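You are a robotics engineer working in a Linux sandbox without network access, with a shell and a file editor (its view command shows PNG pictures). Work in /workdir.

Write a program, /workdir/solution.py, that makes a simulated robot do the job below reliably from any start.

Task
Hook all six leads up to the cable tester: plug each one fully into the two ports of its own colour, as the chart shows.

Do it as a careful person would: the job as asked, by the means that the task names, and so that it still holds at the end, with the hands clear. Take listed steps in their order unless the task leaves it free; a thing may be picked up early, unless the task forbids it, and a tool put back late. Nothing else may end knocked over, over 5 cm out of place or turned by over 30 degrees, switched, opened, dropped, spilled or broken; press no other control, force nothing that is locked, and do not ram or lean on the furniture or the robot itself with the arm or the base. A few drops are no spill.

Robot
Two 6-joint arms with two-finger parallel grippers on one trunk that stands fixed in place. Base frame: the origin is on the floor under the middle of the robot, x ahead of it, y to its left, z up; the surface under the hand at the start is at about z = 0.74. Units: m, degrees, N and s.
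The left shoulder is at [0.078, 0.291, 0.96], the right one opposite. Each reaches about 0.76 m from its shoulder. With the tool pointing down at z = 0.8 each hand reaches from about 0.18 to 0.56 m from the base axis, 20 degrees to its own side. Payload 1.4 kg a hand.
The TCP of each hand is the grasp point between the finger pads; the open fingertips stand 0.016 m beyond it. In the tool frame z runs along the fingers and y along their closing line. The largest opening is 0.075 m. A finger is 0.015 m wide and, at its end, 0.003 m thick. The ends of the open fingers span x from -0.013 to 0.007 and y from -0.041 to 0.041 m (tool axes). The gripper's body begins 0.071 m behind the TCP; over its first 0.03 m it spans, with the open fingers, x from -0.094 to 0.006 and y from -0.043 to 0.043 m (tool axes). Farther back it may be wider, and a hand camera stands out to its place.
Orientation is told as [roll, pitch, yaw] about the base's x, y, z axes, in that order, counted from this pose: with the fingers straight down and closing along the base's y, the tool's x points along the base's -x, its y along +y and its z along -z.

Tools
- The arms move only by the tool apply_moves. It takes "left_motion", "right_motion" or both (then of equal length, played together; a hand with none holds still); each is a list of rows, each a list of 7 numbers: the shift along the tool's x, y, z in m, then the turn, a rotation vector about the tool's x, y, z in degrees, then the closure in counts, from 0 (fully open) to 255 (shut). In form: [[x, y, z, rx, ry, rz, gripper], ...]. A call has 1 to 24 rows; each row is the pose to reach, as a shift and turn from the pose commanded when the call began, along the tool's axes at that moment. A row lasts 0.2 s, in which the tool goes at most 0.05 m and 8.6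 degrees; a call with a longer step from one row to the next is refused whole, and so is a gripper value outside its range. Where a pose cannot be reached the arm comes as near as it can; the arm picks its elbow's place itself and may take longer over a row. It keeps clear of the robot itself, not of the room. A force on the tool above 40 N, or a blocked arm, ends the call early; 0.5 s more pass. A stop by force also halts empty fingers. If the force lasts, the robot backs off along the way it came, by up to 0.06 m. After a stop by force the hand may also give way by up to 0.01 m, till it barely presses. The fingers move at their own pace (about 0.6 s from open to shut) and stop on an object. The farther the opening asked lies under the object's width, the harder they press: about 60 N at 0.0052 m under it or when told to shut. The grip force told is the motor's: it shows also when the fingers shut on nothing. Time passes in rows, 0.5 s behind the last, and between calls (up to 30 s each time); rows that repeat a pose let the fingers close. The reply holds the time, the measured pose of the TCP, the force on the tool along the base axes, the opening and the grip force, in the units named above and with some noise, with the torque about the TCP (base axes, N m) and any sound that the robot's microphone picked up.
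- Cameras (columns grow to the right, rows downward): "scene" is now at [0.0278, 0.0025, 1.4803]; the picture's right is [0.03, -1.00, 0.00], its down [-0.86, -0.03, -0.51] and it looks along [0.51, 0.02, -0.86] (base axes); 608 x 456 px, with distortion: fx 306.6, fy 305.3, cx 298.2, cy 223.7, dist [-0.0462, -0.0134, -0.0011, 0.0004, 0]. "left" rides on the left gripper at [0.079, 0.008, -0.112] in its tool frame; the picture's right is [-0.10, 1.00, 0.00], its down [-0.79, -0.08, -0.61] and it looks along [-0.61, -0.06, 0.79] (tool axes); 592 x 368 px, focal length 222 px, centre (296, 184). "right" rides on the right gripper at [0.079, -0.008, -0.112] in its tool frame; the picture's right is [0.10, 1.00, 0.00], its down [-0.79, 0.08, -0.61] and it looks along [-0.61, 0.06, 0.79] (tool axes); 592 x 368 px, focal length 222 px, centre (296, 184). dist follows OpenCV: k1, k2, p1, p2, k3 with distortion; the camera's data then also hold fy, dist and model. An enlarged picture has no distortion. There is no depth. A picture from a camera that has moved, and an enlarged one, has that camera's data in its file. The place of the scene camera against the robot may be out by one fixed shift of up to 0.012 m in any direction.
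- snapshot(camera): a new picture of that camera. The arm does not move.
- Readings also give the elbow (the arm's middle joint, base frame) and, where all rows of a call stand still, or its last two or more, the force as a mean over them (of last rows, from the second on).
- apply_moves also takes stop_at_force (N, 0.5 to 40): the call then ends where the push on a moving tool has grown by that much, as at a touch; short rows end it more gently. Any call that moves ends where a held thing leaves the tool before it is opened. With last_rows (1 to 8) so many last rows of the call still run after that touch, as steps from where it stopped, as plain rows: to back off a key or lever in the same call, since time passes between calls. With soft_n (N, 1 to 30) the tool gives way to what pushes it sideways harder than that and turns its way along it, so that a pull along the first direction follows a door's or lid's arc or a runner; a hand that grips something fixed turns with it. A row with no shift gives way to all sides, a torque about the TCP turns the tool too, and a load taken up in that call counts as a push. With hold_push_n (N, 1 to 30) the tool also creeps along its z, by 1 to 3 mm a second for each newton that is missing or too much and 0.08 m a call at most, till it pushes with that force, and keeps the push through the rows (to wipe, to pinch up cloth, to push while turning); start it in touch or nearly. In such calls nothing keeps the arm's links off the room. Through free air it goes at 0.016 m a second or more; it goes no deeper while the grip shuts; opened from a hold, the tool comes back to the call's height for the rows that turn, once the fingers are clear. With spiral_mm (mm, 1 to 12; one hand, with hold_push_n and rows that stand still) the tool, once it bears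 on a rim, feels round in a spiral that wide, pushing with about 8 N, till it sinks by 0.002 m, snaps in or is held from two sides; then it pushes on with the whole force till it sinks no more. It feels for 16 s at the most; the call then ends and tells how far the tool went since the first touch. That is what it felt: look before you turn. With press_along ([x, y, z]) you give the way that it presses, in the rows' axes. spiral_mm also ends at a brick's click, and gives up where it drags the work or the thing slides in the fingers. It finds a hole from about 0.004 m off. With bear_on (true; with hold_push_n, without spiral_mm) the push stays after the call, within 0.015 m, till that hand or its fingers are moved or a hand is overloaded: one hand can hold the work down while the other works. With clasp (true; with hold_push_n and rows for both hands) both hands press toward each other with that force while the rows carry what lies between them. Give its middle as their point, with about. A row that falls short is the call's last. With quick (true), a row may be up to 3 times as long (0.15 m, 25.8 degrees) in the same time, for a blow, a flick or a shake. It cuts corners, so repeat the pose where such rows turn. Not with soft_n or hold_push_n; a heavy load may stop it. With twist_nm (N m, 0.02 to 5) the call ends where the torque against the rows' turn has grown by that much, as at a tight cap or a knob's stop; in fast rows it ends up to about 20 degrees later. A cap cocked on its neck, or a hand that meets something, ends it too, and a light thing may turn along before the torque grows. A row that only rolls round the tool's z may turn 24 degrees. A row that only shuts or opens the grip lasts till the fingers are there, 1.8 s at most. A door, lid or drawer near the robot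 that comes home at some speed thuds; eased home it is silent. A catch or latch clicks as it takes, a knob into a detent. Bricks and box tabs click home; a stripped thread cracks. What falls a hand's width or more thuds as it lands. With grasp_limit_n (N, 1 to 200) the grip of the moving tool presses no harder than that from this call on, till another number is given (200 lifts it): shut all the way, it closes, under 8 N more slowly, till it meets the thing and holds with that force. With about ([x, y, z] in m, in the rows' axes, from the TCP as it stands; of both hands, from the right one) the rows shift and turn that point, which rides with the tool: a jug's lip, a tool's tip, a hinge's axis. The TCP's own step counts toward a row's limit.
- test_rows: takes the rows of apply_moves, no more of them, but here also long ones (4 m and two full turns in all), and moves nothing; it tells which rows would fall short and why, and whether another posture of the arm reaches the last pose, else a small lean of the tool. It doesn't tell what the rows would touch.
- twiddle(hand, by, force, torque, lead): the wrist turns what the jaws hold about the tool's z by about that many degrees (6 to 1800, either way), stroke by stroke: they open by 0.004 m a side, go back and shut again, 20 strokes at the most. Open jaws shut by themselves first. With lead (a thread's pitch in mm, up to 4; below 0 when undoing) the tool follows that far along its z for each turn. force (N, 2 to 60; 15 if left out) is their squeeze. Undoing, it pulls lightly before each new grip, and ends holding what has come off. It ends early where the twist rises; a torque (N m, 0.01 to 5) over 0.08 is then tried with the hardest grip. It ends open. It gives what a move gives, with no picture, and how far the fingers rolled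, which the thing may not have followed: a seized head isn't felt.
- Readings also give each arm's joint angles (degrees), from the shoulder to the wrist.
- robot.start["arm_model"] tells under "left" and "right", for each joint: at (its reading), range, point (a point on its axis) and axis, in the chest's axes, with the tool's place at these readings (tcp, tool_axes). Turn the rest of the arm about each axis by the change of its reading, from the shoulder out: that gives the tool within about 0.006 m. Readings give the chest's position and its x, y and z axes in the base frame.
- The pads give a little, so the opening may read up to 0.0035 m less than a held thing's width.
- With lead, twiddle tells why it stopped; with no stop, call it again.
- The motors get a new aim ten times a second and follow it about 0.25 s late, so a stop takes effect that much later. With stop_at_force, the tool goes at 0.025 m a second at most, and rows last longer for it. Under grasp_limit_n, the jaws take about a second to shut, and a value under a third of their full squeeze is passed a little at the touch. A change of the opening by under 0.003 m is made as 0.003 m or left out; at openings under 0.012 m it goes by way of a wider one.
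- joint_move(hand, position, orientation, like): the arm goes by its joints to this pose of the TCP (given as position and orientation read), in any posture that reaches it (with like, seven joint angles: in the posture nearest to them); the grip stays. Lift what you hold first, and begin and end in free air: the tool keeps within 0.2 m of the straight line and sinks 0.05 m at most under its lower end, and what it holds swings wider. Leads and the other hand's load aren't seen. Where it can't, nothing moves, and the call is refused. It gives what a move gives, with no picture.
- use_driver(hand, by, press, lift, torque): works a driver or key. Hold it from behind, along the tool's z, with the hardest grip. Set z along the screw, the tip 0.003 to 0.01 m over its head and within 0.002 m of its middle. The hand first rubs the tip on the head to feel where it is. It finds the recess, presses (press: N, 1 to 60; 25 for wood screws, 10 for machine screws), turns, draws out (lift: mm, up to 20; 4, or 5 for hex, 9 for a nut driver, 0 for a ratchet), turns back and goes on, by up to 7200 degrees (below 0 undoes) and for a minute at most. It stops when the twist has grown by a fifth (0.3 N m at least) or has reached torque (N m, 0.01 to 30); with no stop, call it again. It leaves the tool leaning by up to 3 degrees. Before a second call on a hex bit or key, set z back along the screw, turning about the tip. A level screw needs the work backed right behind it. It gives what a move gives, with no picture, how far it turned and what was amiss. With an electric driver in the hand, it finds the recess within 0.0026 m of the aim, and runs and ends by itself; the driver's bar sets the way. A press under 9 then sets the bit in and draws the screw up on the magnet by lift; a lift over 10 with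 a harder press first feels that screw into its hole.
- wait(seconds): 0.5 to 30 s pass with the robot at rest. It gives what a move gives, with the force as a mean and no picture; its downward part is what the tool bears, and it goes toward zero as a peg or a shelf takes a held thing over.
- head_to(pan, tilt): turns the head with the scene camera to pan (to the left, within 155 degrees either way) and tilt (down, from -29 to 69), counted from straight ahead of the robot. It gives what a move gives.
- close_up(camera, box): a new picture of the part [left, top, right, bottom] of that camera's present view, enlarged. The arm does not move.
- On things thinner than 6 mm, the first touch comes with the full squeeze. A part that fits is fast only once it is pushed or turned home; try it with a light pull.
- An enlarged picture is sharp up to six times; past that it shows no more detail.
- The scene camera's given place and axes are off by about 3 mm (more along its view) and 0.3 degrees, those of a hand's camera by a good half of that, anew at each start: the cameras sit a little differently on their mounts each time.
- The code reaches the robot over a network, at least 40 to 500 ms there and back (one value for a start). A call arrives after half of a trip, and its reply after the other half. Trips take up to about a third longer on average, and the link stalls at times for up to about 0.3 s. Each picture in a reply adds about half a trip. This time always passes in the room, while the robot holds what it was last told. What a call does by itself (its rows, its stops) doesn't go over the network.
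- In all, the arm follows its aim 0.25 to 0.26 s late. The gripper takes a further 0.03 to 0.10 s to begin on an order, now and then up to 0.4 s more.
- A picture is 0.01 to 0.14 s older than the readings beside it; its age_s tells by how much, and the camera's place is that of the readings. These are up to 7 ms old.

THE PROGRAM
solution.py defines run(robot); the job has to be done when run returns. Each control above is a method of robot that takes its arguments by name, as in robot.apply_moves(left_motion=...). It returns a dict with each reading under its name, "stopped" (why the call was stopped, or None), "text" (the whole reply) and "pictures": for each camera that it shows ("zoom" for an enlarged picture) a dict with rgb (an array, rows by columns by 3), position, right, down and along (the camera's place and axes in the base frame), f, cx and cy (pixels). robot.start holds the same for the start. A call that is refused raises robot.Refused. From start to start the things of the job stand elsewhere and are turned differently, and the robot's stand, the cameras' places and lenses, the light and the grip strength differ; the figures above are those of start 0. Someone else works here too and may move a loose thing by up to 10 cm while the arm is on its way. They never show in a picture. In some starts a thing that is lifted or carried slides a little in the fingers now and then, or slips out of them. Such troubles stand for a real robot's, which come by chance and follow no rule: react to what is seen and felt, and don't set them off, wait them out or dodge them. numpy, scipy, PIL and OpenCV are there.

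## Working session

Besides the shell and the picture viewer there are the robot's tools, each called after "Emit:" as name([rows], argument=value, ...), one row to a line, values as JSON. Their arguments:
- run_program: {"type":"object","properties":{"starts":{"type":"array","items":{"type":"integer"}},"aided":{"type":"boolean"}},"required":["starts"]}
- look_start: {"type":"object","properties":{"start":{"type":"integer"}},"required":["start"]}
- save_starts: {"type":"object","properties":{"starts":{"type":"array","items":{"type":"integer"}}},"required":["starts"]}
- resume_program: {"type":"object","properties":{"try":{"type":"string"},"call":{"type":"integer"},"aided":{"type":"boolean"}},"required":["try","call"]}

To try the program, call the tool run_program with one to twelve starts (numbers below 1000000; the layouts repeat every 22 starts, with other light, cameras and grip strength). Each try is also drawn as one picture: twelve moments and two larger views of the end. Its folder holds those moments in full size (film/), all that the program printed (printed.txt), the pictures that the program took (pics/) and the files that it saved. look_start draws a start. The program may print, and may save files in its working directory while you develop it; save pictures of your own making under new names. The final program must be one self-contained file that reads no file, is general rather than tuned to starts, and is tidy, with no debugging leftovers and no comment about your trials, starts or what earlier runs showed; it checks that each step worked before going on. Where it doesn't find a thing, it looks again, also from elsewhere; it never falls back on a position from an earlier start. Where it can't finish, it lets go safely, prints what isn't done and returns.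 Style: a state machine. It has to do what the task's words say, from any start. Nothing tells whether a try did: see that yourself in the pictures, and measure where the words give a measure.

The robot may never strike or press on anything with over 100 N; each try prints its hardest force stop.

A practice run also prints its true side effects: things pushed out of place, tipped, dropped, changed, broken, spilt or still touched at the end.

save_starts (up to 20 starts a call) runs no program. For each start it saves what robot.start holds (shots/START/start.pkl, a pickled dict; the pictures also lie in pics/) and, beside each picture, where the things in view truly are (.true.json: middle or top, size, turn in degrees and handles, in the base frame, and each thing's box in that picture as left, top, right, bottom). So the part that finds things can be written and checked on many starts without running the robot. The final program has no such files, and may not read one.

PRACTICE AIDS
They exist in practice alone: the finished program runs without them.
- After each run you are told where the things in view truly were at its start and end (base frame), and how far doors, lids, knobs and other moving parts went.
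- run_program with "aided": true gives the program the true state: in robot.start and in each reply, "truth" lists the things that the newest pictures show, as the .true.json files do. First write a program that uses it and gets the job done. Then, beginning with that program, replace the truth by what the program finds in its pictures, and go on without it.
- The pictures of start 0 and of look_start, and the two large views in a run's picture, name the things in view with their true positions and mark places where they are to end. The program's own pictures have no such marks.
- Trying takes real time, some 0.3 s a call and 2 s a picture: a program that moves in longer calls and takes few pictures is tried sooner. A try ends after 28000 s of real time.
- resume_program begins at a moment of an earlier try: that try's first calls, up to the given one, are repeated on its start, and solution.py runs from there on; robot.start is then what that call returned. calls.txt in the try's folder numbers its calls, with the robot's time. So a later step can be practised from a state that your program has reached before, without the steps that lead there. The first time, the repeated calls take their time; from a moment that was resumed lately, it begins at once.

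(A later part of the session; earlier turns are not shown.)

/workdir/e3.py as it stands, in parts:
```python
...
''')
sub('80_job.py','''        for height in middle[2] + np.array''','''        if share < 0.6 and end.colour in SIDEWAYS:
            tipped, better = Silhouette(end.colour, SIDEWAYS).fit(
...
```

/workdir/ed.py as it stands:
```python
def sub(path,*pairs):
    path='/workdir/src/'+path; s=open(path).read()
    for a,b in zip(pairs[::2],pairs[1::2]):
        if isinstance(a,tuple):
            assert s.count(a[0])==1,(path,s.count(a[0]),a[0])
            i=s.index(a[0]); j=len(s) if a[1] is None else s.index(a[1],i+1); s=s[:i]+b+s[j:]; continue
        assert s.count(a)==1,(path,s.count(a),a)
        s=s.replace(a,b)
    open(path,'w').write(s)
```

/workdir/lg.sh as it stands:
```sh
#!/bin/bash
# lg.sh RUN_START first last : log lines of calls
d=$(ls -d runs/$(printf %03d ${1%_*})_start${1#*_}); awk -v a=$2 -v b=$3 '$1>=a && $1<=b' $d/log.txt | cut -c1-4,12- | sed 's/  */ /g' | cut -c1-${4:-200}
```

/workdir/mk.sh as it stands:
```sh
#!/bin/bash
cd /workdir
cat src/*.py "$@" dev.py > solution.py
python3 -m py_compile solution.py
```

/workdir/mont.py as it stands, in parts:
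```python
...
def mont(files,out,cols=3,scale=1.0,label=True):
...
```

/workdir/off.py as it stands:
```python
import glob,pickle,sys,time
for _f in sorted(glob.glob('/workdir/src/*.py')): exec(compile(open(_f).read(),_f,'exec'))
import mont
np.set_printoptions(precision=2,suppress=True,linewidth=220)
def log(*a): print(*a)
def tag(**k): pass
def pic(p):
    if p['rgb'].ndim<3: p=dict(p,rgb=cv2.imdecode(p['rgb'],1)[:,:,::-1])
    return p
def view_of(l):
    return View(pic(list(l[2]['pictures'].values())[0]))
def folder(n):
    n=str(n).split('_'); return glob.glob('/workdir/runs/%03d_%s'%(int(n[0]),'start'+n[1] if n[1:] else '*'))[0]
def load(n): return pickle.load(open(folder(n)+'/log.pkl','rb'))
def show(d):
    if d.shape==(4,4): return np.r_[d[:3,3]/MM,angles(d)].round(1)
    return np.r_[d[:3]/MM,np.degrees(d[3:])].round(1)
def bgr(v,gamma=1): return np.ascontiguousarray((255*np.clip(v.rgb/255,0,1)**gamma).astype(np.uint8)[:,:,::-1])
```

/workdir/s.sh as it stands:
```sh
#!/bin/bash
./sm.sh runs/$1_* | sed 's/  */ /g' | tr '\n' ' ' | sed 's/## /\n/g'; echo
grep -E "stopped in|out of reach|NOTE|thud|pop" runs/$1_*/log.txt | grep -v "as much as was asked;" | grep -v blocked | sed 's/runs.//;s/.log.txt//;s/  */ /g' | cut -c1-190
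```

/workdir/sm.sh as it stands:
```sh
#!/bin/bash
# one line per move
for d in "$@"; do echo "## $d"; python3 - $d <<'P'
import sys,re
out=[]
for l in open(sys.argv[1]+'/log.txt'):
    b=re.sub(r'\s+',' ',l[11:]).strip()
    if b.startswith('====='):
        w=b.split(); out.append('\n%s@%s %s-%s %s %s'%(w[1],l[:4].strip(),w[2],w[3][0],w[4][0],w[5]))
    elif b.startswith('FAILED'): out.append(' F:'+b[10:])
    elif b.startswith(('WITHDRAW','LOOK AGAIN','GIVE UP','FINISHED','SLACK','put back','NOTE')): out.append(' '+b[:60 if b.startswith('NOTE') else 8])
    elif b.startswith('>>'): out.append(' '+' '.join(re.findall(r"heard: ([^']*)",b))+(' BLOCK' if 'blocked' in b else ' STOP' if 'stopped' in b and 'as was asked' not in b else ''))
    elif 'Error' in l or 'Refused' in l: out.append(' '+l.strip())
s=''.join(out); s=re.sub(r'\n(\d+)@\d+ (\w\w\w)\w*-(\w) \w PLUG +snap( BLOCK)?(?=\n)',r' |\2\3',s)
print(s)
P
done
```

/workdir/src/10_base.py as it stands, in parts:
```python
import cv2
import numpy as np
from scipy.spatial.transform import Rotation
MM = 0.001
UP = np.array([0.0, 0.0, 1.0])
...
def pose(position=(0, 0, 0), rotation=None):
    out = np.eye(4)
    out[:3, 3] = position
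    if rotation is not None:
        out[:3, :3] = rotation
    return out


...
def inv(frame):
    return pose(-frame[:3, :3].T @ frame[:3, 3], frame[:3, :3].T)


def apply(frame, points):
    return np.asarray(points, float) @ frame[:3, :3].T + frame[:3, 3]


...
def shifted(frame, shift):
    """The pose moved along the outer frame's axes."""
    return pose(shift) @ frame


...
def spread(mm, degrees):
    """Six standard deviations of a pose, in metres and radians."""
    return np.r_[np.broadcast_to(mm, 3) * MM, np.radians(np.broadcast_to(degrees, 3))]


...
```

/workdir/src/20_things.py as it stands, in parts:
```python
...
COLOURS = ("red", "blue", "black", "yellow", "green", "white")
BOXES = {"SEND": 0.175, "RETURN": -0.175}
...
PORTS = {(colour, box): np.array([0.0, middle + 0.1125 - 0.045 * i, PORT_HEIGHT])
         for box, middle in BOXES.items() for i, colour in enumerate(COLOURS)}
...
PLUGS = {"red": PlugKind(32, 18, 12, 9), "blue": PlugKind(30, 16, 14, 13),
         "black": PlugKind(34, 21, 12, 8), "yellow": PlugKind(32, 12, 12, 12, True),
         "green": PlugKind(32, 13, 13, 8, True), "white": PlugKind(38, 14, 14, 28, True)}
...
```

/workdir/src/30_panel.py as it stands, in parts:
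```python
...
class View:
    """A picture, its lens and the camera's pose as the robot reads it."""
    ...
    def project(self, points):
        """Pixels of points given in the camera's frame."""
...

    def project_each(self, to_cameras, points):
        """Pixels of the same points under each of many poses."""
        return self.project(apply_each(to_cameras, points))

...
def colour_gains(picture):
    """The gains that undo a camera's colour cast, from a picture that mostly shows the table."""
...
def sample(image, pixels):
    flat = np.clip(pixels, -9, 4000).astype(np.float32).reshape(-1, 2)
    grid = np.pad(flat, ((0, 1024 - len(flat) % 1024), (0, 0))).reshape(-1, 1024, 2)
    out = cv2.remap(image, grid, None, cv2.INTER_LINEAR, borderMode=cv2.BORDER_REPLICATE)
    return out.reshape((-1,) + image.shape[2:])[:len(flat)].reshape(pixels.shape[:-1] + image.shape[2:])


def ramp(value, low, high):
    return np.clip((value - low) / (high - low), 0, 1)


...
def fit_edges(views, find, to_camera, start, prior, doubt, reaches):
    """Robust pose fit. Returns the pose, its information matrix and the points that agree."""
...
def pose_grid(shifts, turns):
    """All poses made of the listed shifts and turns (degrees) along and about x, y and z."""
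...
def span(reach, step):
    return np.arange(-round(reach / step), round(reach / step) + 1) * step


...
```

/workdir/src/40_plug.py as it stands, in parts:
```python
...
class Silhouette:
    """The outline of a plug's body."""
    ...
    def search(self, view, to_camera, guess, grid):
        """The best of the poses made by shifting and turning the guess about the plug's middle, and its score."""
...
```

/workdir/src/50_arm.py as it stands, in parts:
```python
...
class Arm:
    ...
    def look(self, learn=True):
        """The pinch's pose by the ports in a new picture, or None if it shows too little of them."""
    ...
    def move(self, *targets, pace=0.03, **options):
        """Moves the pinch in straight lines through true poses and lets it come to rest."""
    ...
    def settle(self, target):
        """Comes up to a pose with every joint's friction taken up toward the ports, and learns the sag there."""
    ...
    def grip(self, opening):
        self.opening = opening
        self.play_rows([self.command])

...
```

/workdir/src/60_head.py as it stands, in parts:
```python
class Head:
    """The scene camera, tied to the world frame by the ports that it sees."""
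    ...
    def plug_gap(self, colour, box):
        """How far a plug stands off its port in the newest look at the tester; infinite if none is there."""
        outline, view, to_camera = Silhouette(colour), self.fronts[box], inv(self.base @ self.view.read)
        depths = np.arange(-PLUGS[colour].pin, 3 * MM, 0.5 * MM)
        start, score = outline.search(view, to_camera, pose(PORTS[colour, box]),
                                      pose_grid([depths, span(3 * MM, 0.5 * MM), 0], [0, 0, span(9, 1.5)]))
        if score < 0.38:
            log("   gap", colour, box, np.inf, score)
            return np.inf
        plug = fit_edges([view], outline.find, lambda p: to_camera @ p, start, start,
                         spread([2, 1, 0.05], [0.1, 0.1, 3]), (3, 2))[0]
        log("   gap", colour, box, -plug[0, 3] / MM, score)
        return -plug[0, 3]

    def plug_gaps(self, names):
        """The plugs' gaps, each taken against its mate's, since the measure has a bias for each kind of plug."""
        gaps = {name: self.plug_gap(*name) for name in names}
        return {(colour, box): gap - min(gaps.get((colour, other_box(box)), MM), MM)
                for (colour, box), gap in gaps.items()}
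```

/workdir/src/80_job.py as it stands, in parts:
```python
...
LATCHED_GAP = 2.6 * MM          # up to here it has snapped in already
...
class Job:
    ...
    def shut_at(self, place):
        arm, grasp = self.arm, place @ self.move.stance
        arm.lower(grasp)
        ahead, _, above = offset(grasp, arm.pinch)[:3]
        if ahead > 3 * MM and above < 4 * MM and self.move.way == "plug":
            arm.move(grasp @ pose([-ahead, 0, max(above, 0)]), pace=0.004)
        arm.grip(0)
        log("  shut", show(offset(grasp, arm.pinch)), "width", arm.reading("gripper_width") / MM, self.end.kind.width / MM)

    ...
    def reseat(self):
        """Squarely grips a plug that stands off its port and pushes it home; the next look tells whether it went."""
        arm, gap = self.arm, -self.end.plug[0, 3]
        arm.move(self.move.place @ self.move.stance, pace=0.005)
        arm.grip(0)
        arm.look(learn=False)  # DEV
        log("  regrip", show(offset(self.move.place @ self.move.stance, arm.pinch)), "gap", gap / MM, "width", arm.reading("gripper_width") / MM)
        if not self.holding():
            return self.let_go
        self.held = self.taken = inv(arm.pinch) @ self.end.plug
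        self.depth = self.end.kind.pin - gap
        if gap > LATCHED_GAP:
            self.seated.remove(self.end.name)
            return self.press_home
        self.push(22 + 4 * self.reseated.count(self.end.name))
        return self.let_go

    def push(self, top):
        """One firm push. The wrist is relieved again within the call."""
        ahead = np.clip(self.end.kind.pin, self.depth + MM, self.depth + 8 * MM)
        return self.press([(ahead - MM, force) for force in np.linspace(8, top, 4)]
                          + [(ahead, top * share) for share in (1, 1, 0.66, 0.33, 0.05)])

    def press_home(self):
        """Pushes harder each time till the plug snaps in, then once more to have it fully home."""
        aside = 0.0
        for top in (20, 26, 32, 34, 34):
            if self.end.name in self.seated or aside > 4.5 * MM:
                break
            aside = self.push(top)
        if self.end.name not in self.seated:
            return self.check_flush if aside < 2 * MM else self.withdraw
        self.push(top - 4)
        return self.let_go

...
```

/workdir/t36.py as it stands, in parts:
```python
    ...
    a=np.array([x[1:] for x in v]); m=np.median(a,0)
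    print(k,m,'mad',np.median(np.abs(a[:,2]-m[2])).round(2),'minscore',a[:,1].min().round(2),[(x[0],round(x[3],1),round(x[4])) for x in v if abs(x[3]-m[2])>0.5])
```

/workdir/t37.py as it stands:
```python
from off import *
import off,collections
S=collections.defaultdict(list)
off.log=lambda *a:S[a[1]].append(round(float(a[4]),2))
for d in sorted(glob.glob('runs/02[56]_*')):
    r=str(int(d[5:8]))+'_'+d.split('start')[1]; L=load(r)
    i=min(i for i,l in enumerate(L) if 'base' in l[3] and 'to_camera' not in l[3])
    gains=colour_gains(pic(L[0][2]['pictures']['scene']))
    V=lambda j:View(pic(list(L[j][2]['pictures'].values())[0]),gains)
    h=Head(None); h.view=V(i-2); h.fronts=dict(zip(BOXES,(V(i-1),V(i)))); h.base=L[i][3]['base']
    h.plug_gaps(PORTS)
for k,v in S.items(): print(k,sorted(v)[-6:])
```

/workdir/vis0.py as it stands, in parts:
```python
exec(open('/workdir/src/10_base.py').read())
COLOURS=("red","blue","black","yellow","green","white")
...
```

```bash
cd /workdir && ./s.sh 027; for s in 13 17 53; do echo "-- $s"; grep -E "gap green" runs/027_start$s/log.txt | awk '{printf "%s%s %s (%s) | ", $1,substr($5,1,1),$6,$7}'; echo; done; ./lg.sh 27_13 480 700 170 | grep -v -E "look |gap (bl|re|wh|ye|gr)|tester" | head -50
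```

```text
runs/027_start13  0@25 red-R r PLUG snap NOTE left short 8.16 |whiS |bluS 3@116 green-S r PEEL 4@135 green-R r PLUG snap BLOCK 5@168 white-R r PLUG NOTE left short 19.34 6@201 red-S r LIFT |redS |bluR 9@279 green-S r PLUG NOTE left short 6.98 10@314 black-S r LIFT |blaR 12@362 black-S r PLUG NOTE left short 4.92 13@393 yellow-R l LIFT |yelS |yelR 16@485 black-S l RESEAT snap 17@515 blue-R r RESEAT BLOCK 18@543 red-R r RESEAT BLOCK 19@571 red-S l RESEAT STOP 20@599 white-R r RESEAT BLOCK snap BLOCK BLOCK 21@633 white-S r RESEAT 22@661 yellow-R r RESEAT BLOCK FINISHED 
runs/027_start17  0@25 red-S r LIFT |whiS 2@80 red-R r PLUG snap NOTE left short 7.78 |bluS |greR |redS 6@198 white-R r PLUG snap NOTE left short 29.22 7@231 blue-R r PLUG F:take_plug 8@248 green-S l PLUG NOTE left short 6.23 |bluR 10@313 yellow-R l LIFT |yelS |yelR 13@390 black-S r LIFT |blaR 15@440 black-S l PLUG NOTE left short 5.08 16@481 black-S l RESEAT snap 17@511 blue-R r RESEAT BLOCK 18@539 green-S l RESEAT snap 19@567 red-R r RESEAT BLOCK 20@595 red-S l RESEAT BLOCK 21@623 white-R r RESEAT BLOCK 22@651 white-S l RESEAT STOP 23@679 yellow-R r RESEAT BLOCK FINISHED 
runs/027_start53  0@25 red-R r PLUG NOTE left short 5.48 |whiS |bluS |greR 4@149 yellow-R l PEEL |redS 6@201 white-R r PLUG NOTE left short 24.37 7@234 blue-R r PLUG F:gauge put back 8@257 green-S l PLUG NOTE left short 7.31 |bluR 10@315 black-S r TUG  11@331 yellow-R l LIFT |yelS |yelR 14@410 black-S r LIFT |blaR 16@460 black-S l PLUG F:gauge put back 17@482 black-S l PLUG NOTE left short 5.50 18@523 black-S l RESEAT snap 19@553 blue-R r RESEAT BLOCK 20@581 green-S l RESEAT snap STOP 21@609 red-S l RESEAT BLOCK 22@637 white-R r RESEAT snap STOP 23@667 white-S l RESEAT BLOCK 24@695 yellow-R r RESEAT STOP 25@718 red-R r SLIDE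 26@734 red-R l SLIDE  27@750 red-R l SLIDE 28@766 red-R l PLUG snap FINISHED 
027_start13: 47 56.8 NOTE left short 8.16
027_start13: 194 255.5 NOTE left short 19.34
027_start13: 307 405.5 NOTE left short 6.98
027_start13: 386 510.7 NOTE left short 4.92
027_start13: 579 745.7 >> ['stopped in row 7 (left hand): the force on the tool passed its limit at 43 N (the readings are from after the stop); the commanded pose is now the measured one']
027_start17: 102 148.2 NOTE left short 7.78
027_start17: 224 336.9 NOTE left short 29.22
027_start17: 273 413.3 NOTE left short 6.23
027_start17: 462 708.9 NOTE left short 5.08
027_start17: 659 964.1 >> ['stopped in row 7 (left hand): the force on the tool passed its limit at 40 N (the readings are from after the stop); the commanded pose is now the measured one']
027_start53: 47 64.7 NOTE left short 5.48
027_start53: 227 339.8 NOTE left short 24.37
027_start53: 279 423.4 NOTE left short 7.31
027_start53: 504 762.3 NOTE left short 5.50
027_start53: 589 871.2 >> ['heard: snap', 'stopped in row 8 (left hand): the force on the tool passed its limit at 40 N (the readings are from after the stop); the commanded pose is now the 
027_start53: 645 939.1 >> ['heard: snap', 'stopped in row 7 (right hand): the force on the tool passed its limit at 40 N (the readings are from after the stop); the commanded pose is now the
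027_start53: 703 1011.6 >> ['stopped in row 7 (right hand): the force on the tool passed its limit at 40 N (the readings are from after the stop); the commanded pose is now the measured one'
-- 13
477R -0.72 (0.80) | 477S 0.22 (0.76) | 481R -0.76 (0.80) | 481S 0.03 (0.79) | 485R -0.82 (0.78) | 485S 1.47 (0.78) | 507R -0.67 (0.80) | 507S -0.11 (0.76) | 511R -0.81 (0.81) | 511S -0.42 (0.78) | 515R -0.87 (0.79) | 515S -0.50 (0.78) | 535R -0.82 (0.80) | 535S -0.14 (0.74) | 539R -0.76 (0.81) | 539S 0.98 (0.78) | 543R -0.77 (0.79) | 543S 0.07 (0.77) | 563R -0.85 (0.80) | 563S 1.24 (0.76) | 567R -0.80 (0.81) | 567S -0.20 (0.80) | 571R -0.68 (0.79) | 571S -0.50 (0.77) | 591R -0.73 (0.80) | 591S -0.31 (0.74) | 595R -0.84 (0.81) | 595S 0.92 (0.79) | 599R -0.76 (0.78) | 599S -0.29 (0.77) | 625R -0.89 (0.79) | 625S 0.39 (0.74) | 629R -0.72 (0.81) | 629S -0.38 (0.77) | 633R -0.72 (0.79) | 633S -0.46 (0.75) | 653R -0.90 (0.80) | 653S -0.10 (0.74) | 657R -0.76 (0.81) | 657S -0.31 (0.78) | 661R -0.71 (0.79) | 661S 0.31 (0.76) | 681R -0.88 (0.80) | 681S 1.14 (0.75) | 685R -0.75 (0.80) | 685S -0.23 (0.77) | 
-- 17
473R -1.31 (0.79) | 473S 1.52 (0.81) | 477R -0.74 (0.83) | 477S 1.62 (0.84) | 481R -0.80 (0.78) | 481S 1.70 (0.80) | 503R -0.47 (0.78) | 503S 1.88 (0.79) | 507R -0.75 (0.81) | 507S 1.36 (0.84) | 511R -0.87 (0.78) | 511S 1.49 (0.79) | 531R -0.71 (0.79) | 531S 1.63 (0.82) | 535R -0.82 (0.83) | 535S 1.58 (0.84) | 539R -0.86 (0.76) | 539S 1.72 (0.79) | 559R -0.74 (0.79) | 559S -0.54 (0.80) | 563R -0.76 (0.81) | 563S -0.73 (0.83) | 567R -0.89 (0.77) | 567S -0.67 (0.79) | 587R -0.79 (0.80) | 587S -0.90 (0.78) | 591R -0.72 (0.82) | 591S -0.84 (0.83) | 595R -0.71 (0.78) | 595S -0.78 (0.79) | 615R -0.63 (0.80) | 615S -0.78 (0.81) | 619R -0.71 (0.81) | 619S -0.90 (0.83) | 623R -0.78 (0.77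) | 623S -0.68 (0.78) | 643R -1.04 (0.83) | 643S -0.72 (0.78) | 647R -0.76 (0.82) | 647S -0.83 (0.81) | 651R -0.81 (0.77) | 651S -0.69 (0.78) | 671R -0.67 (0.80) | 671S -0.53 (0.79) | 675R -0.92 (0.82) | 675S -0.90 (0.83) | 679R -0.73 (0.79) | 679S -0.84 (0.76) | 699R -0.99 (0.80) | 699S -1.06 (0.80) | 
-- 53
515R -0.95 (0.82) | 515S 1.47 (0.83) | 519R -0.88 (0.83) | 519S 1.25 (0.83) | 523R -0.85 (0.80) | 523S 0.13 (0.83) | 545R -1.06 (0.83) | 545S 0.34 (0.83) | 549R -0.72 (0.82) | 549S 1.47 (0.83) | 553R -0.75 (0.80) | 553S 0.43 (0.83) | 573R -1.02 (0.83) | 573S 1.51 (0.84) | 577R -0.82 (0.83) | 577S 0.10 (0.83) | 581R -0.77 (0.80) | 581S 0.20 (0.83) | 601R -0.53 (0.81) | 601S -0.50 (0.80) | 605R -0.83 (0.82) | 605S -0.49 (0.79) | 609R -0.82 (0.80) | 609S -0.47 (0.81) | 629R -1.15 (0.82) | 629S -0.49 (0.80) | 633R -0.75 (0.83) | 633S -0.47 (0.79) | 637R -0.77 (0.80) | 637S -0.43 (0.80) | 659R -0.81 (0.82) | 659S -1.02 (0.79) | 663R -0.78 (0.83) | 663S -0.50 (0.80) | 667R -0.84 (0.80) | 667S -0.42 (0.81) | 687R -0.88 (0.82) | 687S -0.48 (0.81) | 691R -0.86 (0.82) | 691S -0.51 (0.79) | 695R -0.73 (0.81) | 695S -0.55 (0.82) | 715R -0.87 (0.83) | 715S -0.76 (0.81) | 801R -0.83 (0.81) | 801S -0.94 (0.83) | 
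 485 ===== 16 black SEND left RESEAT [-23.6 197.5 0. ] [-0. 0.] 
 492 regrip [ 0.2 -0.3 -0.9 -0. 0.1 -0.1] gap 4.63 width 20.00
 493 >> ['heard: snap']
 494 press to 8.0 f 20 tip [8.35 0.19 0.61] [-2.6, 0.9, 4.6]
 496 press to 9.4 f 22 tip [8.41 0.23 0.64] [-4.2, -0.1, 4.8]
 515 ===== 17 blue RETURN right RESEAT [ -20.2 -107.5 0. ] [-0. 0.] 
 522 regrip [-0.7 -1.1 -0.7 0.1 0. -0.2] gap 1.20 width 15.00
 523 >> ['stopped in row 8 (right hand): the arm was blocked; the commanded pose is now the measured one']
 524 press to 13.0 f 26 tip [12.44 1.02 -0.09] [-2.9, 0.6, 0.9]
 543 ===== 18 red RETURN right RESEAT [-20.6 -62.5 0. ] [-0. 0.] 
 550 regrip [-0.9 0.7 -0.9 0.2 -0.1 0.3] gap 1.62 width 17.00
 551 >> ['stopped in row 8 (right hand): the arm was blocked; the commanded pose is now the measured one']
 552 press to 9.0 f 26 tip [ 8.65 -0.98 0.24] [-2.8, -0.1, 1.4]
 571 ===== 19 red SEND left RESEAT [-20.2 287.5 0. ] [-0. 0.] 
 578 regrip [ 2.5 1.1 -6.1 -0.3 0.3 0.5] gap 1.20 width 17.30
 579 >> ['stopped in row 7 (left hand): the force on the tool passed its limit at 43 N (the readings are from after the stop); the commanded pose is now the measured one'
 580 press to 9.0 f 26 tip [10.31 4.3 0.49] [-3.4, -0.7, 4.5]
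 599 ===== 20 white RETURN right RESEAT [ -29. -287.5 0. ] [-0. 0.] 
 606 regrip [ 0.6 -0.4 -2.2 0.1 0.1 0.2] gap 10.01 width 12.70
 608 press to 26.0 f 20 tip [19.19 0.25 -2.07] [-13.4, 2.4, 11.0]
 609 >> ['stopped in row 7 (right hand): the arm was blocked; the commanded pose is now the measured one']
 610 press to 27.2 f 26 tip [25.72 0.36 -0.81] [-4.9, 0.1, 2.4]
 611 >> ['heard: snap', 'stopped in row 8 (right hand): the arm was blocked; the commanded pose is now the measured one']
 612 press to 28.0 f 32 tip [28.68 0.37 -0.06] [-3.3, 1.4, -3.2]
 613 >> ['stopped in row 8 (right hand): the arm was blocked; the commanded pose is now the measured one']
 614 press to 29.7 f 30 tip [28.62 0.33 -0.06] [-2.9, 0.7, -1.9]
 633 ===== 21 white SEND right RESEAT [-20.2 62.5 0. ] [-0. 0.] 
 640 regrip [-0.2 0.4 -1.2 0.1 -0.1 0. ] gap 1.20 width 12.30
 642 press to 28.0 f 26 tip [27.32 -0.46 -0.07] [-6.3, -2.0, 3.8]
 661 ===== 22 yellow RETURN right RESEAT [ -20.2 -197.5 0. ] [-0. 0.] 
 668 regrip [-0.1 -0.1 -1.3 -0.1 -0.1 0.2] gap 1.20 width 10.50
 669 >> ['stopped in row 7 (right hand): the arm was blocked; the commanded pose is now the measured one']
 670 press to 12.0 f 26 tip [11.29 -0.01 0.28] [-4.1, 0.8, 1.6]
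 685 FINISHED []
```

```bash
cd /workdir && cat > t38.py <<'E'
from off import *
import off
off.log=lambda *a:None
def head_at(L,i):
    gains=colour_gains(pic(L[0][2]['pictures']['scene']))
    V=lambda j:View(pic(list(L[j][2]['pictures'].values())[0]),gains)
    h=Head(None); h.view=V(i-2); h.fronts=dict(zip(BOXES,(V(i-1),V(i)))); h.base=L[i][3]['base']
    return h
if __name__=='__main__':
  ims=[]
  for r,i in (('27_13',477),('27_13',511),('27_17',473),('27_17',699)):
    h=head_at(load(r),i); tc=inv(h.base@h.view.read)
    for c,b in [(c,'SEND') for c in COLOURS]+[(c,'RETURN') for c in ('red','green','white')]:
        v=h.fronts[b]; p=v.project(apply(tc,PORTS[c,b]-[0.018,0,0]))
        ims.append(cv2.getRectSubPix(bgr(v,.7),(56,90),tuple(map(float,p))))
  mont.mont(ims,'v/a.png',9,3)
E
python3 t38.py
```

```text
(no output)
```

View /workdir/v/a.png

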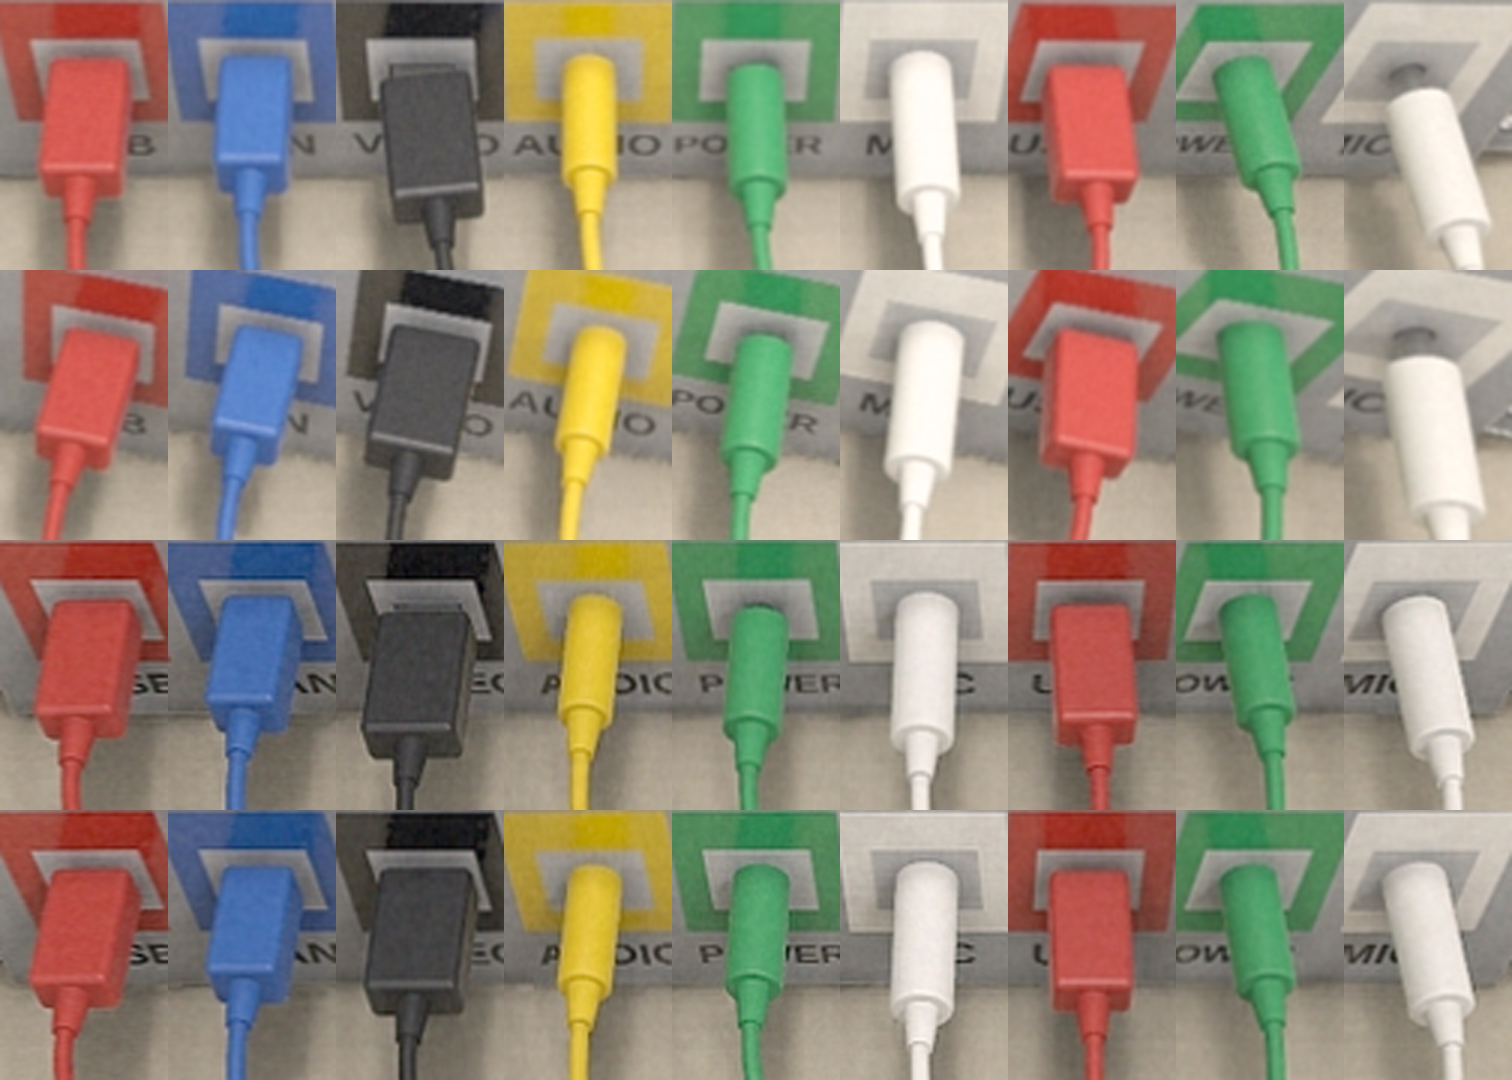

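```bash
cd /workdir && sed -n 1,75p src/30_panel.py; grep -n -A12 "def hue_likeness" src/*.py | cut -d- -f3-; cat > t39.py <<'E'
from t38 import *
import copy,collections
def gap(h,colour,box,mode):
    outline, view, to_camera = Silhouette(colour), h.fronts[box], inv(h.base @ h.view.read)
    kind=PLUGS[colour]
    if mode and colour not in ('black','white'):
        ref=sample(view.rgb,view.project(apply(to_camera,PORTS[colour,box]+[[-0.02,0,kind.height/2]]))).max()
        view=copy.copy(view); top=view.rgb.max(2,keepdims=True)
        w=ramp(top/ref,*mode); view.rgb=(w*view.rgb+(1-w)*top).astype(np.float32)
    depths = np.arange(-min(kind.pin,.012), 3 * MM, 0.5 * MM)
    start, score = outline.search(view, to_camera, pose(PORTS[colour, box]), pose_grid([depths, span(3 * MM, 0.5 * MM), 0], [0, 0, span(9, 1.5)]))
    plug = fit_edges([view], outline.find, lambda p: to_camera @ p, start, start, spread([2, 1, 0.05], [0.1, 0.1, 3]), (3, 2))[0]
    return -plug[0,3]/MM,score
modes=[None,(0.55,0.8),(0.7,0.9)]
res=collections.defaultdict(list)
for r,idx in (('27_13',(477,481,485,507,511,515)),('27_17',(473,477,481)),('27_53',(515,519,523,545,549,553))):
    L=load(r)
    for m in modes: print(r,m,np.array([gap(head_at(L,i),'green','SEND',m)[0]-gap(head_at(L,i),'green','RETURN',m)[0] for i in idx]))
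for d in sorted(glob.glob('runs/02[56]_*')):
    r=str(int(d[5:8]))+'_'+d.split('start')[1]; L=load(r)
    h=head_at(L,max(i for i,l in enumerate(L) if 'base' in l[3] and 'to_camera' not in l[3]))
    for c in ('red','blue','yellow','green'):
        for m in modes: res[c,m].append([gap(h,c,b,m) for b in BOXES])
for k,v in res.items():
    v=np.array(v); print(k,'med',np.median(v[:,:,0]).round(2),'minscore',v[:,:,1].min().round(2),np.sort(np.abs(v[:,0,0]-v[:,1,0]))[-7:])
E
python3 t39.py
```

```text
# --------------------------------------------------------------------------
# Pictures, and the camera's pose from the pattern round the ports
# --------------------------------------------------------------------------

class View:
    """A picture, its lens and the camera's pose as the robot reads it."""

    def __init__(self, picture, gains=1.0):
        self.rgb = (np.asarray(picture["rgb"]) * gains).astype(np.float32)
        self.size = np.array(self.rgb.shape[1::-1])
        self.focal = np.array([picture["f"], picture.get("fy", picture["f"])])
        self.centre = np.array([picture["cx"], picture["cy"]]) - 0.5
        self.dist = picture.get("dist")
        axes = np.array([picture[name] for name in ("right", "down", "along")]).T
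        self.read = pose(picture["position"], Rotation.from_matrix(axes).as_matrix())

    def project(self, points):
        """Pixels of points given in the camera's frame."""
        xy = points[..., :2] / np.maximum(points[..., 2:], 0.005)
        if self.dist is not None:
            k1, k2, p1, p2, k3 = self.dist
            x, y = xy[..., 0], xy[..., 1]
            r2 = np.minimum(x * x + y * y, 2.2)
            gain = 1 + r2 * (k1 + r2 * (k2 + r2 * k3))
            xy = np.stack([x * gain + 2 * p1 * x * y + p2 * (r2 + 2 * x * x),
                           y * gain + p1 * (r2 + 2 * y * y) + 2 * p2 * x * y], -1)
        return xy * self.focal + self.centre

    def project_each(self, to_cameras, points):
        """Pixels of the same points under each of many poses."""
        return self.project(apply_each(to_cameras, points))

    def holds(self, pixels, margin=0):
        return np.all((pixels >= margin) & (pixels <= self.size - 1 - margin), axis=-1)

    def box_around(self, pixel, zoom):
        """The part of this view that a close-up of the given power would show."""
        half = self.size / zoom / 2
        middle = np.clip(pixel, half, self.size - half)
        return [int(round(x)) for x in np.r_[middle - half, middle + half]]


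def colour_gains(picture):
    """The gains that undo a camera's colour cast, from a picture that mostly shows the table."""
    pixels = cv2.resize(View(picture).rgb, (64, 48), interpolation=cv2.INTER_AREA)[12:36, 8:56].reshape(-1, 3) + 1
    tints = pixels / pixels.mean(1, keepdims=True)
    by_warmth = tints[np.argsort(tints[:, 0] - tints[:, 2])]
    table = np.median(by_warmth[len(tints) // 2:-len(tints) // 8], axis=0)
    return np.clip(PAINT["table"] / np.mean(PAINT["table"]) / table, 0.8, 1.25)


def sample(image, pixels):
    flat = np.clip(pixels, -9, 4000).astype(np.float32).reshape(-1, 2)
    grid = np.pad(flat, ((0, 1024 - len(flat) % 1024), (0, 0))).reshape(-1, 1024, 2)
    out = cv2.remap(image, grid, None, cv2.INTER_LINEAR, borderMode=cv2.BORDER_REPLICATE)
    return out.reshape((-1,) + image.shape[2:])[:len(flat)].reshape(pixels.shape[:-1] + image.shape[2:])


def ramp(value, low, high):
    return np.clip((value - low) / (high - low), 0, 1)


def log_colour(rgb):
    return np.log(np.asarray(rgb, np.float32) + 12)


def hue_likeness(rgb, colour, glare=0.0):
    """How much pixels look red, blue, green or yellow, from 0 to 1."""
    r, g, b = rgb[..., 0], rgb[..., 1], rgb[..., 2]
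    if colour == "yellow":
        excess = np.minimum(r, g) - b
    else:
        own, *rest = {"red": (r, g, b), "green": (g, r, b), "blue": (b, r, g)}[colour]
        excess = own - np.maximum(*rest)
    low, high = (float(vivid + glare * (pale - vivid)) for vivid, pale in zip(VIVID[colour], PALE[colour]))
src/30_panel.py:67:def hue_likeness(rgb, colour, glare=0.0):
    """How much pixels look red, blue, green or yellow, from 0 to 1."""
    r, g, b = rgb[..., 0], rgb[..., 1], rgb[..., 2]
    if colour == "yellow":
        excess = np.minimum(r, g) - b
    else:
        own, *rest = {"red": (r, g, b), "green": (g, r, b), "blue": (b, r, g)}[colour]
        excess = own - np.maximum(*rest)
    low, high = (float(vivid + glare * (pale - vivid)) for vivid, pale in zip(VIVID[colour], PALE[colour]))
    return ramp(excess / (np.maximum(np.maximum(r, g), b) + 12), low, high)


def edge_centres(windows):
27_13 None [0.82 1.88 2.35 0.43 0.3  2.16]
27_13 (0.55, 0.8) [3.63 3.75 3.84 3.65 3.71 3.85]
27_13 (0.7, 0.9) [2.36 2.54 3.36 2.59 2.77 2.53]
27_17 None [2.92 2.4  2.6 ]
27_17 (0.55, 0.8) [4.42 4.38 4.49]
27_17 (0.7, 0.9) [2.25 2.53 0.74]
27_53 None [2.86 2.19 0.58 0.97 1.7  1.22]
27_53 (0.55, 0.8) [3.96 3.79 3.7  3.81 3.77 3.82]
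27_53 (0.7, 0.9) [1.37 2.54 0.87 1.74 2.02 1.42]
('red', None) med 0.99 minscore 0.68 [0.31 0.33 0.34 0.4  1.17 1.47 2.05]
('red', (0.55, 0.8)) med 1.15 minscore 0.54 [0.29 0.29 0.34 0.47 1.14 1.34 1.97]
('red', (0.7, 0.9)) med 1.51 minscore 0.47 [0.22 0.24 0.25 0.39 1.11 1.12 1.85]
('blue', None) med 0.64 minscore 0.7 [0.32 0.39 0.4  0.43 0.53 0.73 1.05]
('blue', (0.55, 0.8)) med 1.17 minscore 0.54 [0.23 0.24 0.24 0.24 0.26 0.29 0.41]
('blue', (0.7, 0.9)) med 1.5 minscore 0.48 [0.25 0.28 0.29 0.32 0.36 0.49 0.59]
('yellow', None) med -0.17 minscore 0.74 [0.21 0.22 0.32 0.33 0.34 0.4  0.43]
('yellow', (0.55, 0.8)) med -0.15 minscore 0.52 [0.26 0.28 0.31 0.31 0.43 0.63 0.85]
('yellow', (0.7, 0.9)) med 0.57 minscore 0.43 [0.56 0.56 0.57 0.63 0.77 1.06 1.76]
('green', None) med -0.71 minscore 0.76 [0.26 0.27 0.35 0.36 0.38 0.39 0.43]
('green', (0.55, 0.8)) med -0.64 minscore 0.52 [0.36 0.36 0.38 0.44 0.52 0.71 1.25]
('green', (0.7, 0.9)) med 1.31 minscore 0.42 [0.85 1.17 1.19 1.98 2.11 2.45 3.31]
```

```bash
cd /workdir && sed -i 's/^modes=.*/modes=[(0.45,0.7),(0.5,0.7),(0.5,0.75)]/' t39.py && python3 t39.py
```

```text
27_13 (0.45, 0.7) [3.75 3.75 3.83 3.66 3.78 3.86]
27_13 (0.5, 0.7) [3.69 3.72 3.97 3.66 3.79 3.85]
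27_13 (0.5, 0.75) [3.7  3.79 4.61 3.65 4.25 4.51]
27_17 (0.45, 0.7) [4.81 4.3  4.42]
27_17 (0.5, 0.7) [4.63 4.27 4.42]
27_17 (0.5, 0.75) [4.63 4.33 4.5 ]
27_53 (0.45, 0.7) [3.75 3.84 3.58 3.87 3.64 3.74]
27_53 (0.5, 0.7) [3.75 3.81 3.55 3.89 3.66 3.72]
27_53 (0.5, 0.75) [3.8  3.84 3.71 3.95 3.66 3.78]
('red', (0.45, 0.7)) med 0.97 minscore 0.74 [0.37 0.37 0.49 0.83 1.17 1.53 2.1 ]
('red', (0.5, 0.7)) med 0.95 minscore 0.65 [0.36 0.37 0.38 0.39 1.13 1.59 2.01]
('red', (0.5, 0.75)) med 1.04 minscore 0.6 [0.32 0.38 0.4  1.13 1.4  1.44 1.98]
('blue', (0.45, 0.7)) med 0.92 minscore 0.58 [0.32 0.33 0.34 0.34 0.41 0.63 2.01]
('blue', (0.5, 0.7)) med 0.96 minscore 0.55 [0.29 0.31 0.31 0.32 0.34 0.56 1.88]
('blue', (0.5, 0.75)) med 1.04 minscore 0.53 [0.24 0.26 0.3  0.33 0.34 0.45 1.68]
('yellow', (0.45, 0.7)) med -0.19 minscore 0.75 [0.35 0.35 0.38 0.4  0.41 0.47 0.56]
('yellow', (0.5, 0.7)) med -0.21 minscore 0.72 [0.36 0.37 0.38 0.4  0.4  0.47 0.57]
('yellow', (0.5, 0.75)) med -0.2 minscore 0.64 [0.27 0.33 0.36 0.41 0.41 0.44 0.48]
('green', (0.45, 0.7)) med -0.73 minscore 0.69 [0.32 0.37 0.4  0.4  0.41 0.42 0.46]
('green', (0.5, 0.7)) med -0.72 minscore 0.67 [0.31 0.35 0.36 0.38 0.41 0.56 0.95]
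('green', (0.5, 0.75)) med -0.7 minscore 0.63 [0.27 0.27 0.35 0.41 0.42 0.54 0.79]
```

```bash
cd /workdir && python3 - <<'E'
from ed import sub
sub('10_base.py','import cv2\n','import copy\n\nimport cv2\n')
sub('30_panel.py','''        return [int(round(x)) for x in np.r_[middle - half, middle + half]]
''','''        return [int(round(x)) for x in np.r_[middle - half, middle + half]]

    def with_grey_shadows(self, pixel):
        """This view without the hue of what is much darker than the given pixel."""
        light, view = self.rgb.max(2, keepdims=True), copy.copy(self)
        view.rgb = light + (self.rgb - light) * ramp(light / (sample(self.rgb, pixel).max() + 1), 0.45, 0.7)
        return view
''')
sub('60_head.py',('        outline, view, to_camera = Sil','        if score < 0.38'),
'''        outline, port, to_camera = Silhouette(colour), PORTS[colour, box], inv(self.base @ self.view.read)
        top = self.fronts[box].project(apply(to_camera, port + [-0.02, 0, outline.kind.height / 2]))
        view = self.fronts[box].with_grey_shadows(top)
        depths = np.arange(-outline.kind.pin, 3 * MM, 0.5 * MM)
        start, score = outline.search(view, to_camera, pose(port),
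                                      pose_grid([depths, span(3 * MM, 0.5 * MM), 0], [0, 0, span(9, 1.5)]))
''')
sub('80_job.py','        self.push(top - 4)\n','        self.push(20)\n',
'self.push(22 + 4 * self.reseated','self.push(16 + 4 * self.reseated',
('        arm, gap = self.arm, -self.end.plug[0, 3]','        arm.grip(0)\n        arm.look(learn'),
'''        arm, grasp, gap = self.arm, self.move.place @ self.move.stance, -self.end.plug[0, 3]
        arm.settle(shifted(grasp, 0.04 * UP))
        arm.look()
        arm.move(grasp, pace=0.006)
''')
E
python3 t37.py; cat > t40.py <<'E'
from t38 import *
import collections
res=collections.defaultdict(list); S=collections.defaultdict(list)
off.log=lambda *a:S[a[1]].append(round(float(a[4]),2))
for r,idx in (('27_13',(477,481,485)),('27_17',(473,477,481)),('27_53',(515,519,523)),('26_20',(577,581,585))):
    L=load(r); g=[head_at(L,i).plug_gaps(PORTS) for i in idx]
    print(r,{k[0]+k[1][0]:[round(float(x[k]/MM),1) for x in g] for k in PORTS if max(x[k] for x in g)>0.8*MM})
for d in sorted(glob.glob('runs/02[56]_*')):
    r=str(int(d[5:8]))+'_'+d.split('start')[1]; L=load(r)
    g=head_at(L,max(i for i,l in enumerate(L) if 'base' in l[3] and 'to_camera' not in l[3])).plug_gaps(PORTS)
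    if max(g.values())>0.8*MM: print(r,{k[0]+k[1][0]:round(float(v/MM),1) for k,v in g.items() if v>0.8*MM})
for k,v in S.items(): print(k,sorted(v)[:7])
E
python3 t40.py; ./lg.sh 27_53 40 60 120; ./lg.sh 27_53 711 718 120 | grep -E "gap red"
```

```text
red [0.07, 0.07, 0.07, 0.07, 0.08, 0.1]
blue [0.2, 0.2, 0.2, 0.2, 0.2, 0.2]
black [0.29, 0.3, 0.3, 0.3, 0.3, 0.31]
yellow [0.15, 0.15, 0.15, 0.15, 0.15, 0.15]
green [0.03, 0.03, 0.03, 0.03, 0.03, 0.06]
white [0.15, 0.15, 0.15, 0.15, 0.23, 0.33]
27_13 {'blackS': [4.6, 4.8, 4.7], 'greenS': [3.8, 3.8, 3.8], 'redR': [1.7, 1.8, 1.8], 'whiteR': [10.1, 10.0, 10.0]}
27_17 {'blackS': [4.3, 3.8, 3.9], 'greenS': [4.8, 4.3, 4.4], 'redR': [1.5, 1.7, 1.6], 'whiteR': [1.1, 1.2, 1.1]}
27_53 {'blackS': [2.8, 2.9, 2.7], 'greenS': [3.7, 3.9, 3.6], 'redR': [inf, inf, inf], 'whiteR': [5.9, 5.9, 6.0]}
26_20 {'redS': [3.7, 3.7, 3.6], 'redR': [1.8, 1.7, 1.7]}
25_44 {'whiteS': 0.9}
25_51 {'redR': 1.5}
25_53 {'redS': 1.7, 'whiteR': 1.0}
26_16 {'blueS': 2.0}
26_18 {'redS': 1.2, 'redR': 0.8}
26_20 {'redR': 2.1}
red [0.0, 0.0, 0.01, 0.73, 0.8, 0.82, 0.82]
blue [0.57, 0.57, 0.58, 0.59, 0.6, 0.61, 0.62]
black [0.64, 0.67, 0.68, 0.69, 0.7, 0.71, 0.72]
yellow [0.75, 0.84, 0.84, 0.84, 0.85, 0.85, 0.86]
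green [0.68, 0.73, 0.75, 0.79, 0.8, 0.8, 0.81]
white [0.47, 0.59, 0.61, 0.62, 0.64, 0.66, 0.66]
 41 miss [-0.11 0.31 -0.59] sag [ 0.02 -0.23 0.23 -0.46 0.35 0.33]
 43 press to 4.0 f 3 tip [ 2.64 0.13 -0.45] [-7.7, -2.6, 1.4]
 45 press to 7.6 f 5 tip [ 3.65 0.06 -0.43] [-12.2, -3.0, 2.5]
 47 press to 9.0 f 9 tip [ 5.48 -0.05 -0.43] [-6.3, -3.4, 1.9]
 47 NOTE left short 5.48
 54 ranks whi-S 0.1 blu-S 0.2 gre-R 0.2 yel-S 0.9 yel-R 0.9 red-S 1.4 bla-S 5.9 whi-R 6.0 gre-S 6.2 blu-R 6.2 bla-R 12.0
 54 ===== 1 white SEND left PLUG [-92.2 80. 3. ] [-0. 0.] 
 59 sight [-3.8 0. -1.7 -0. 0.5 -1.5] 0.95
 715 gap red SEND 0.98 0.79
```

```bash
cd /workdir && python3 - <<'E'
from ed import sub
sub('80_job.py','''        if gap > LATCHED_GAP:
''','''        tries = self.reseated.count(self.end.name)
        if gap > LATCHED_GAP and tries > 1:
''','self.push(16 + 4 * self.reseated.count(self.end.name))','self.push(16 + 4 * tries)')
E
./mk.sh && cp solution.py old/solution_028.py
```

```text
(no output)
```

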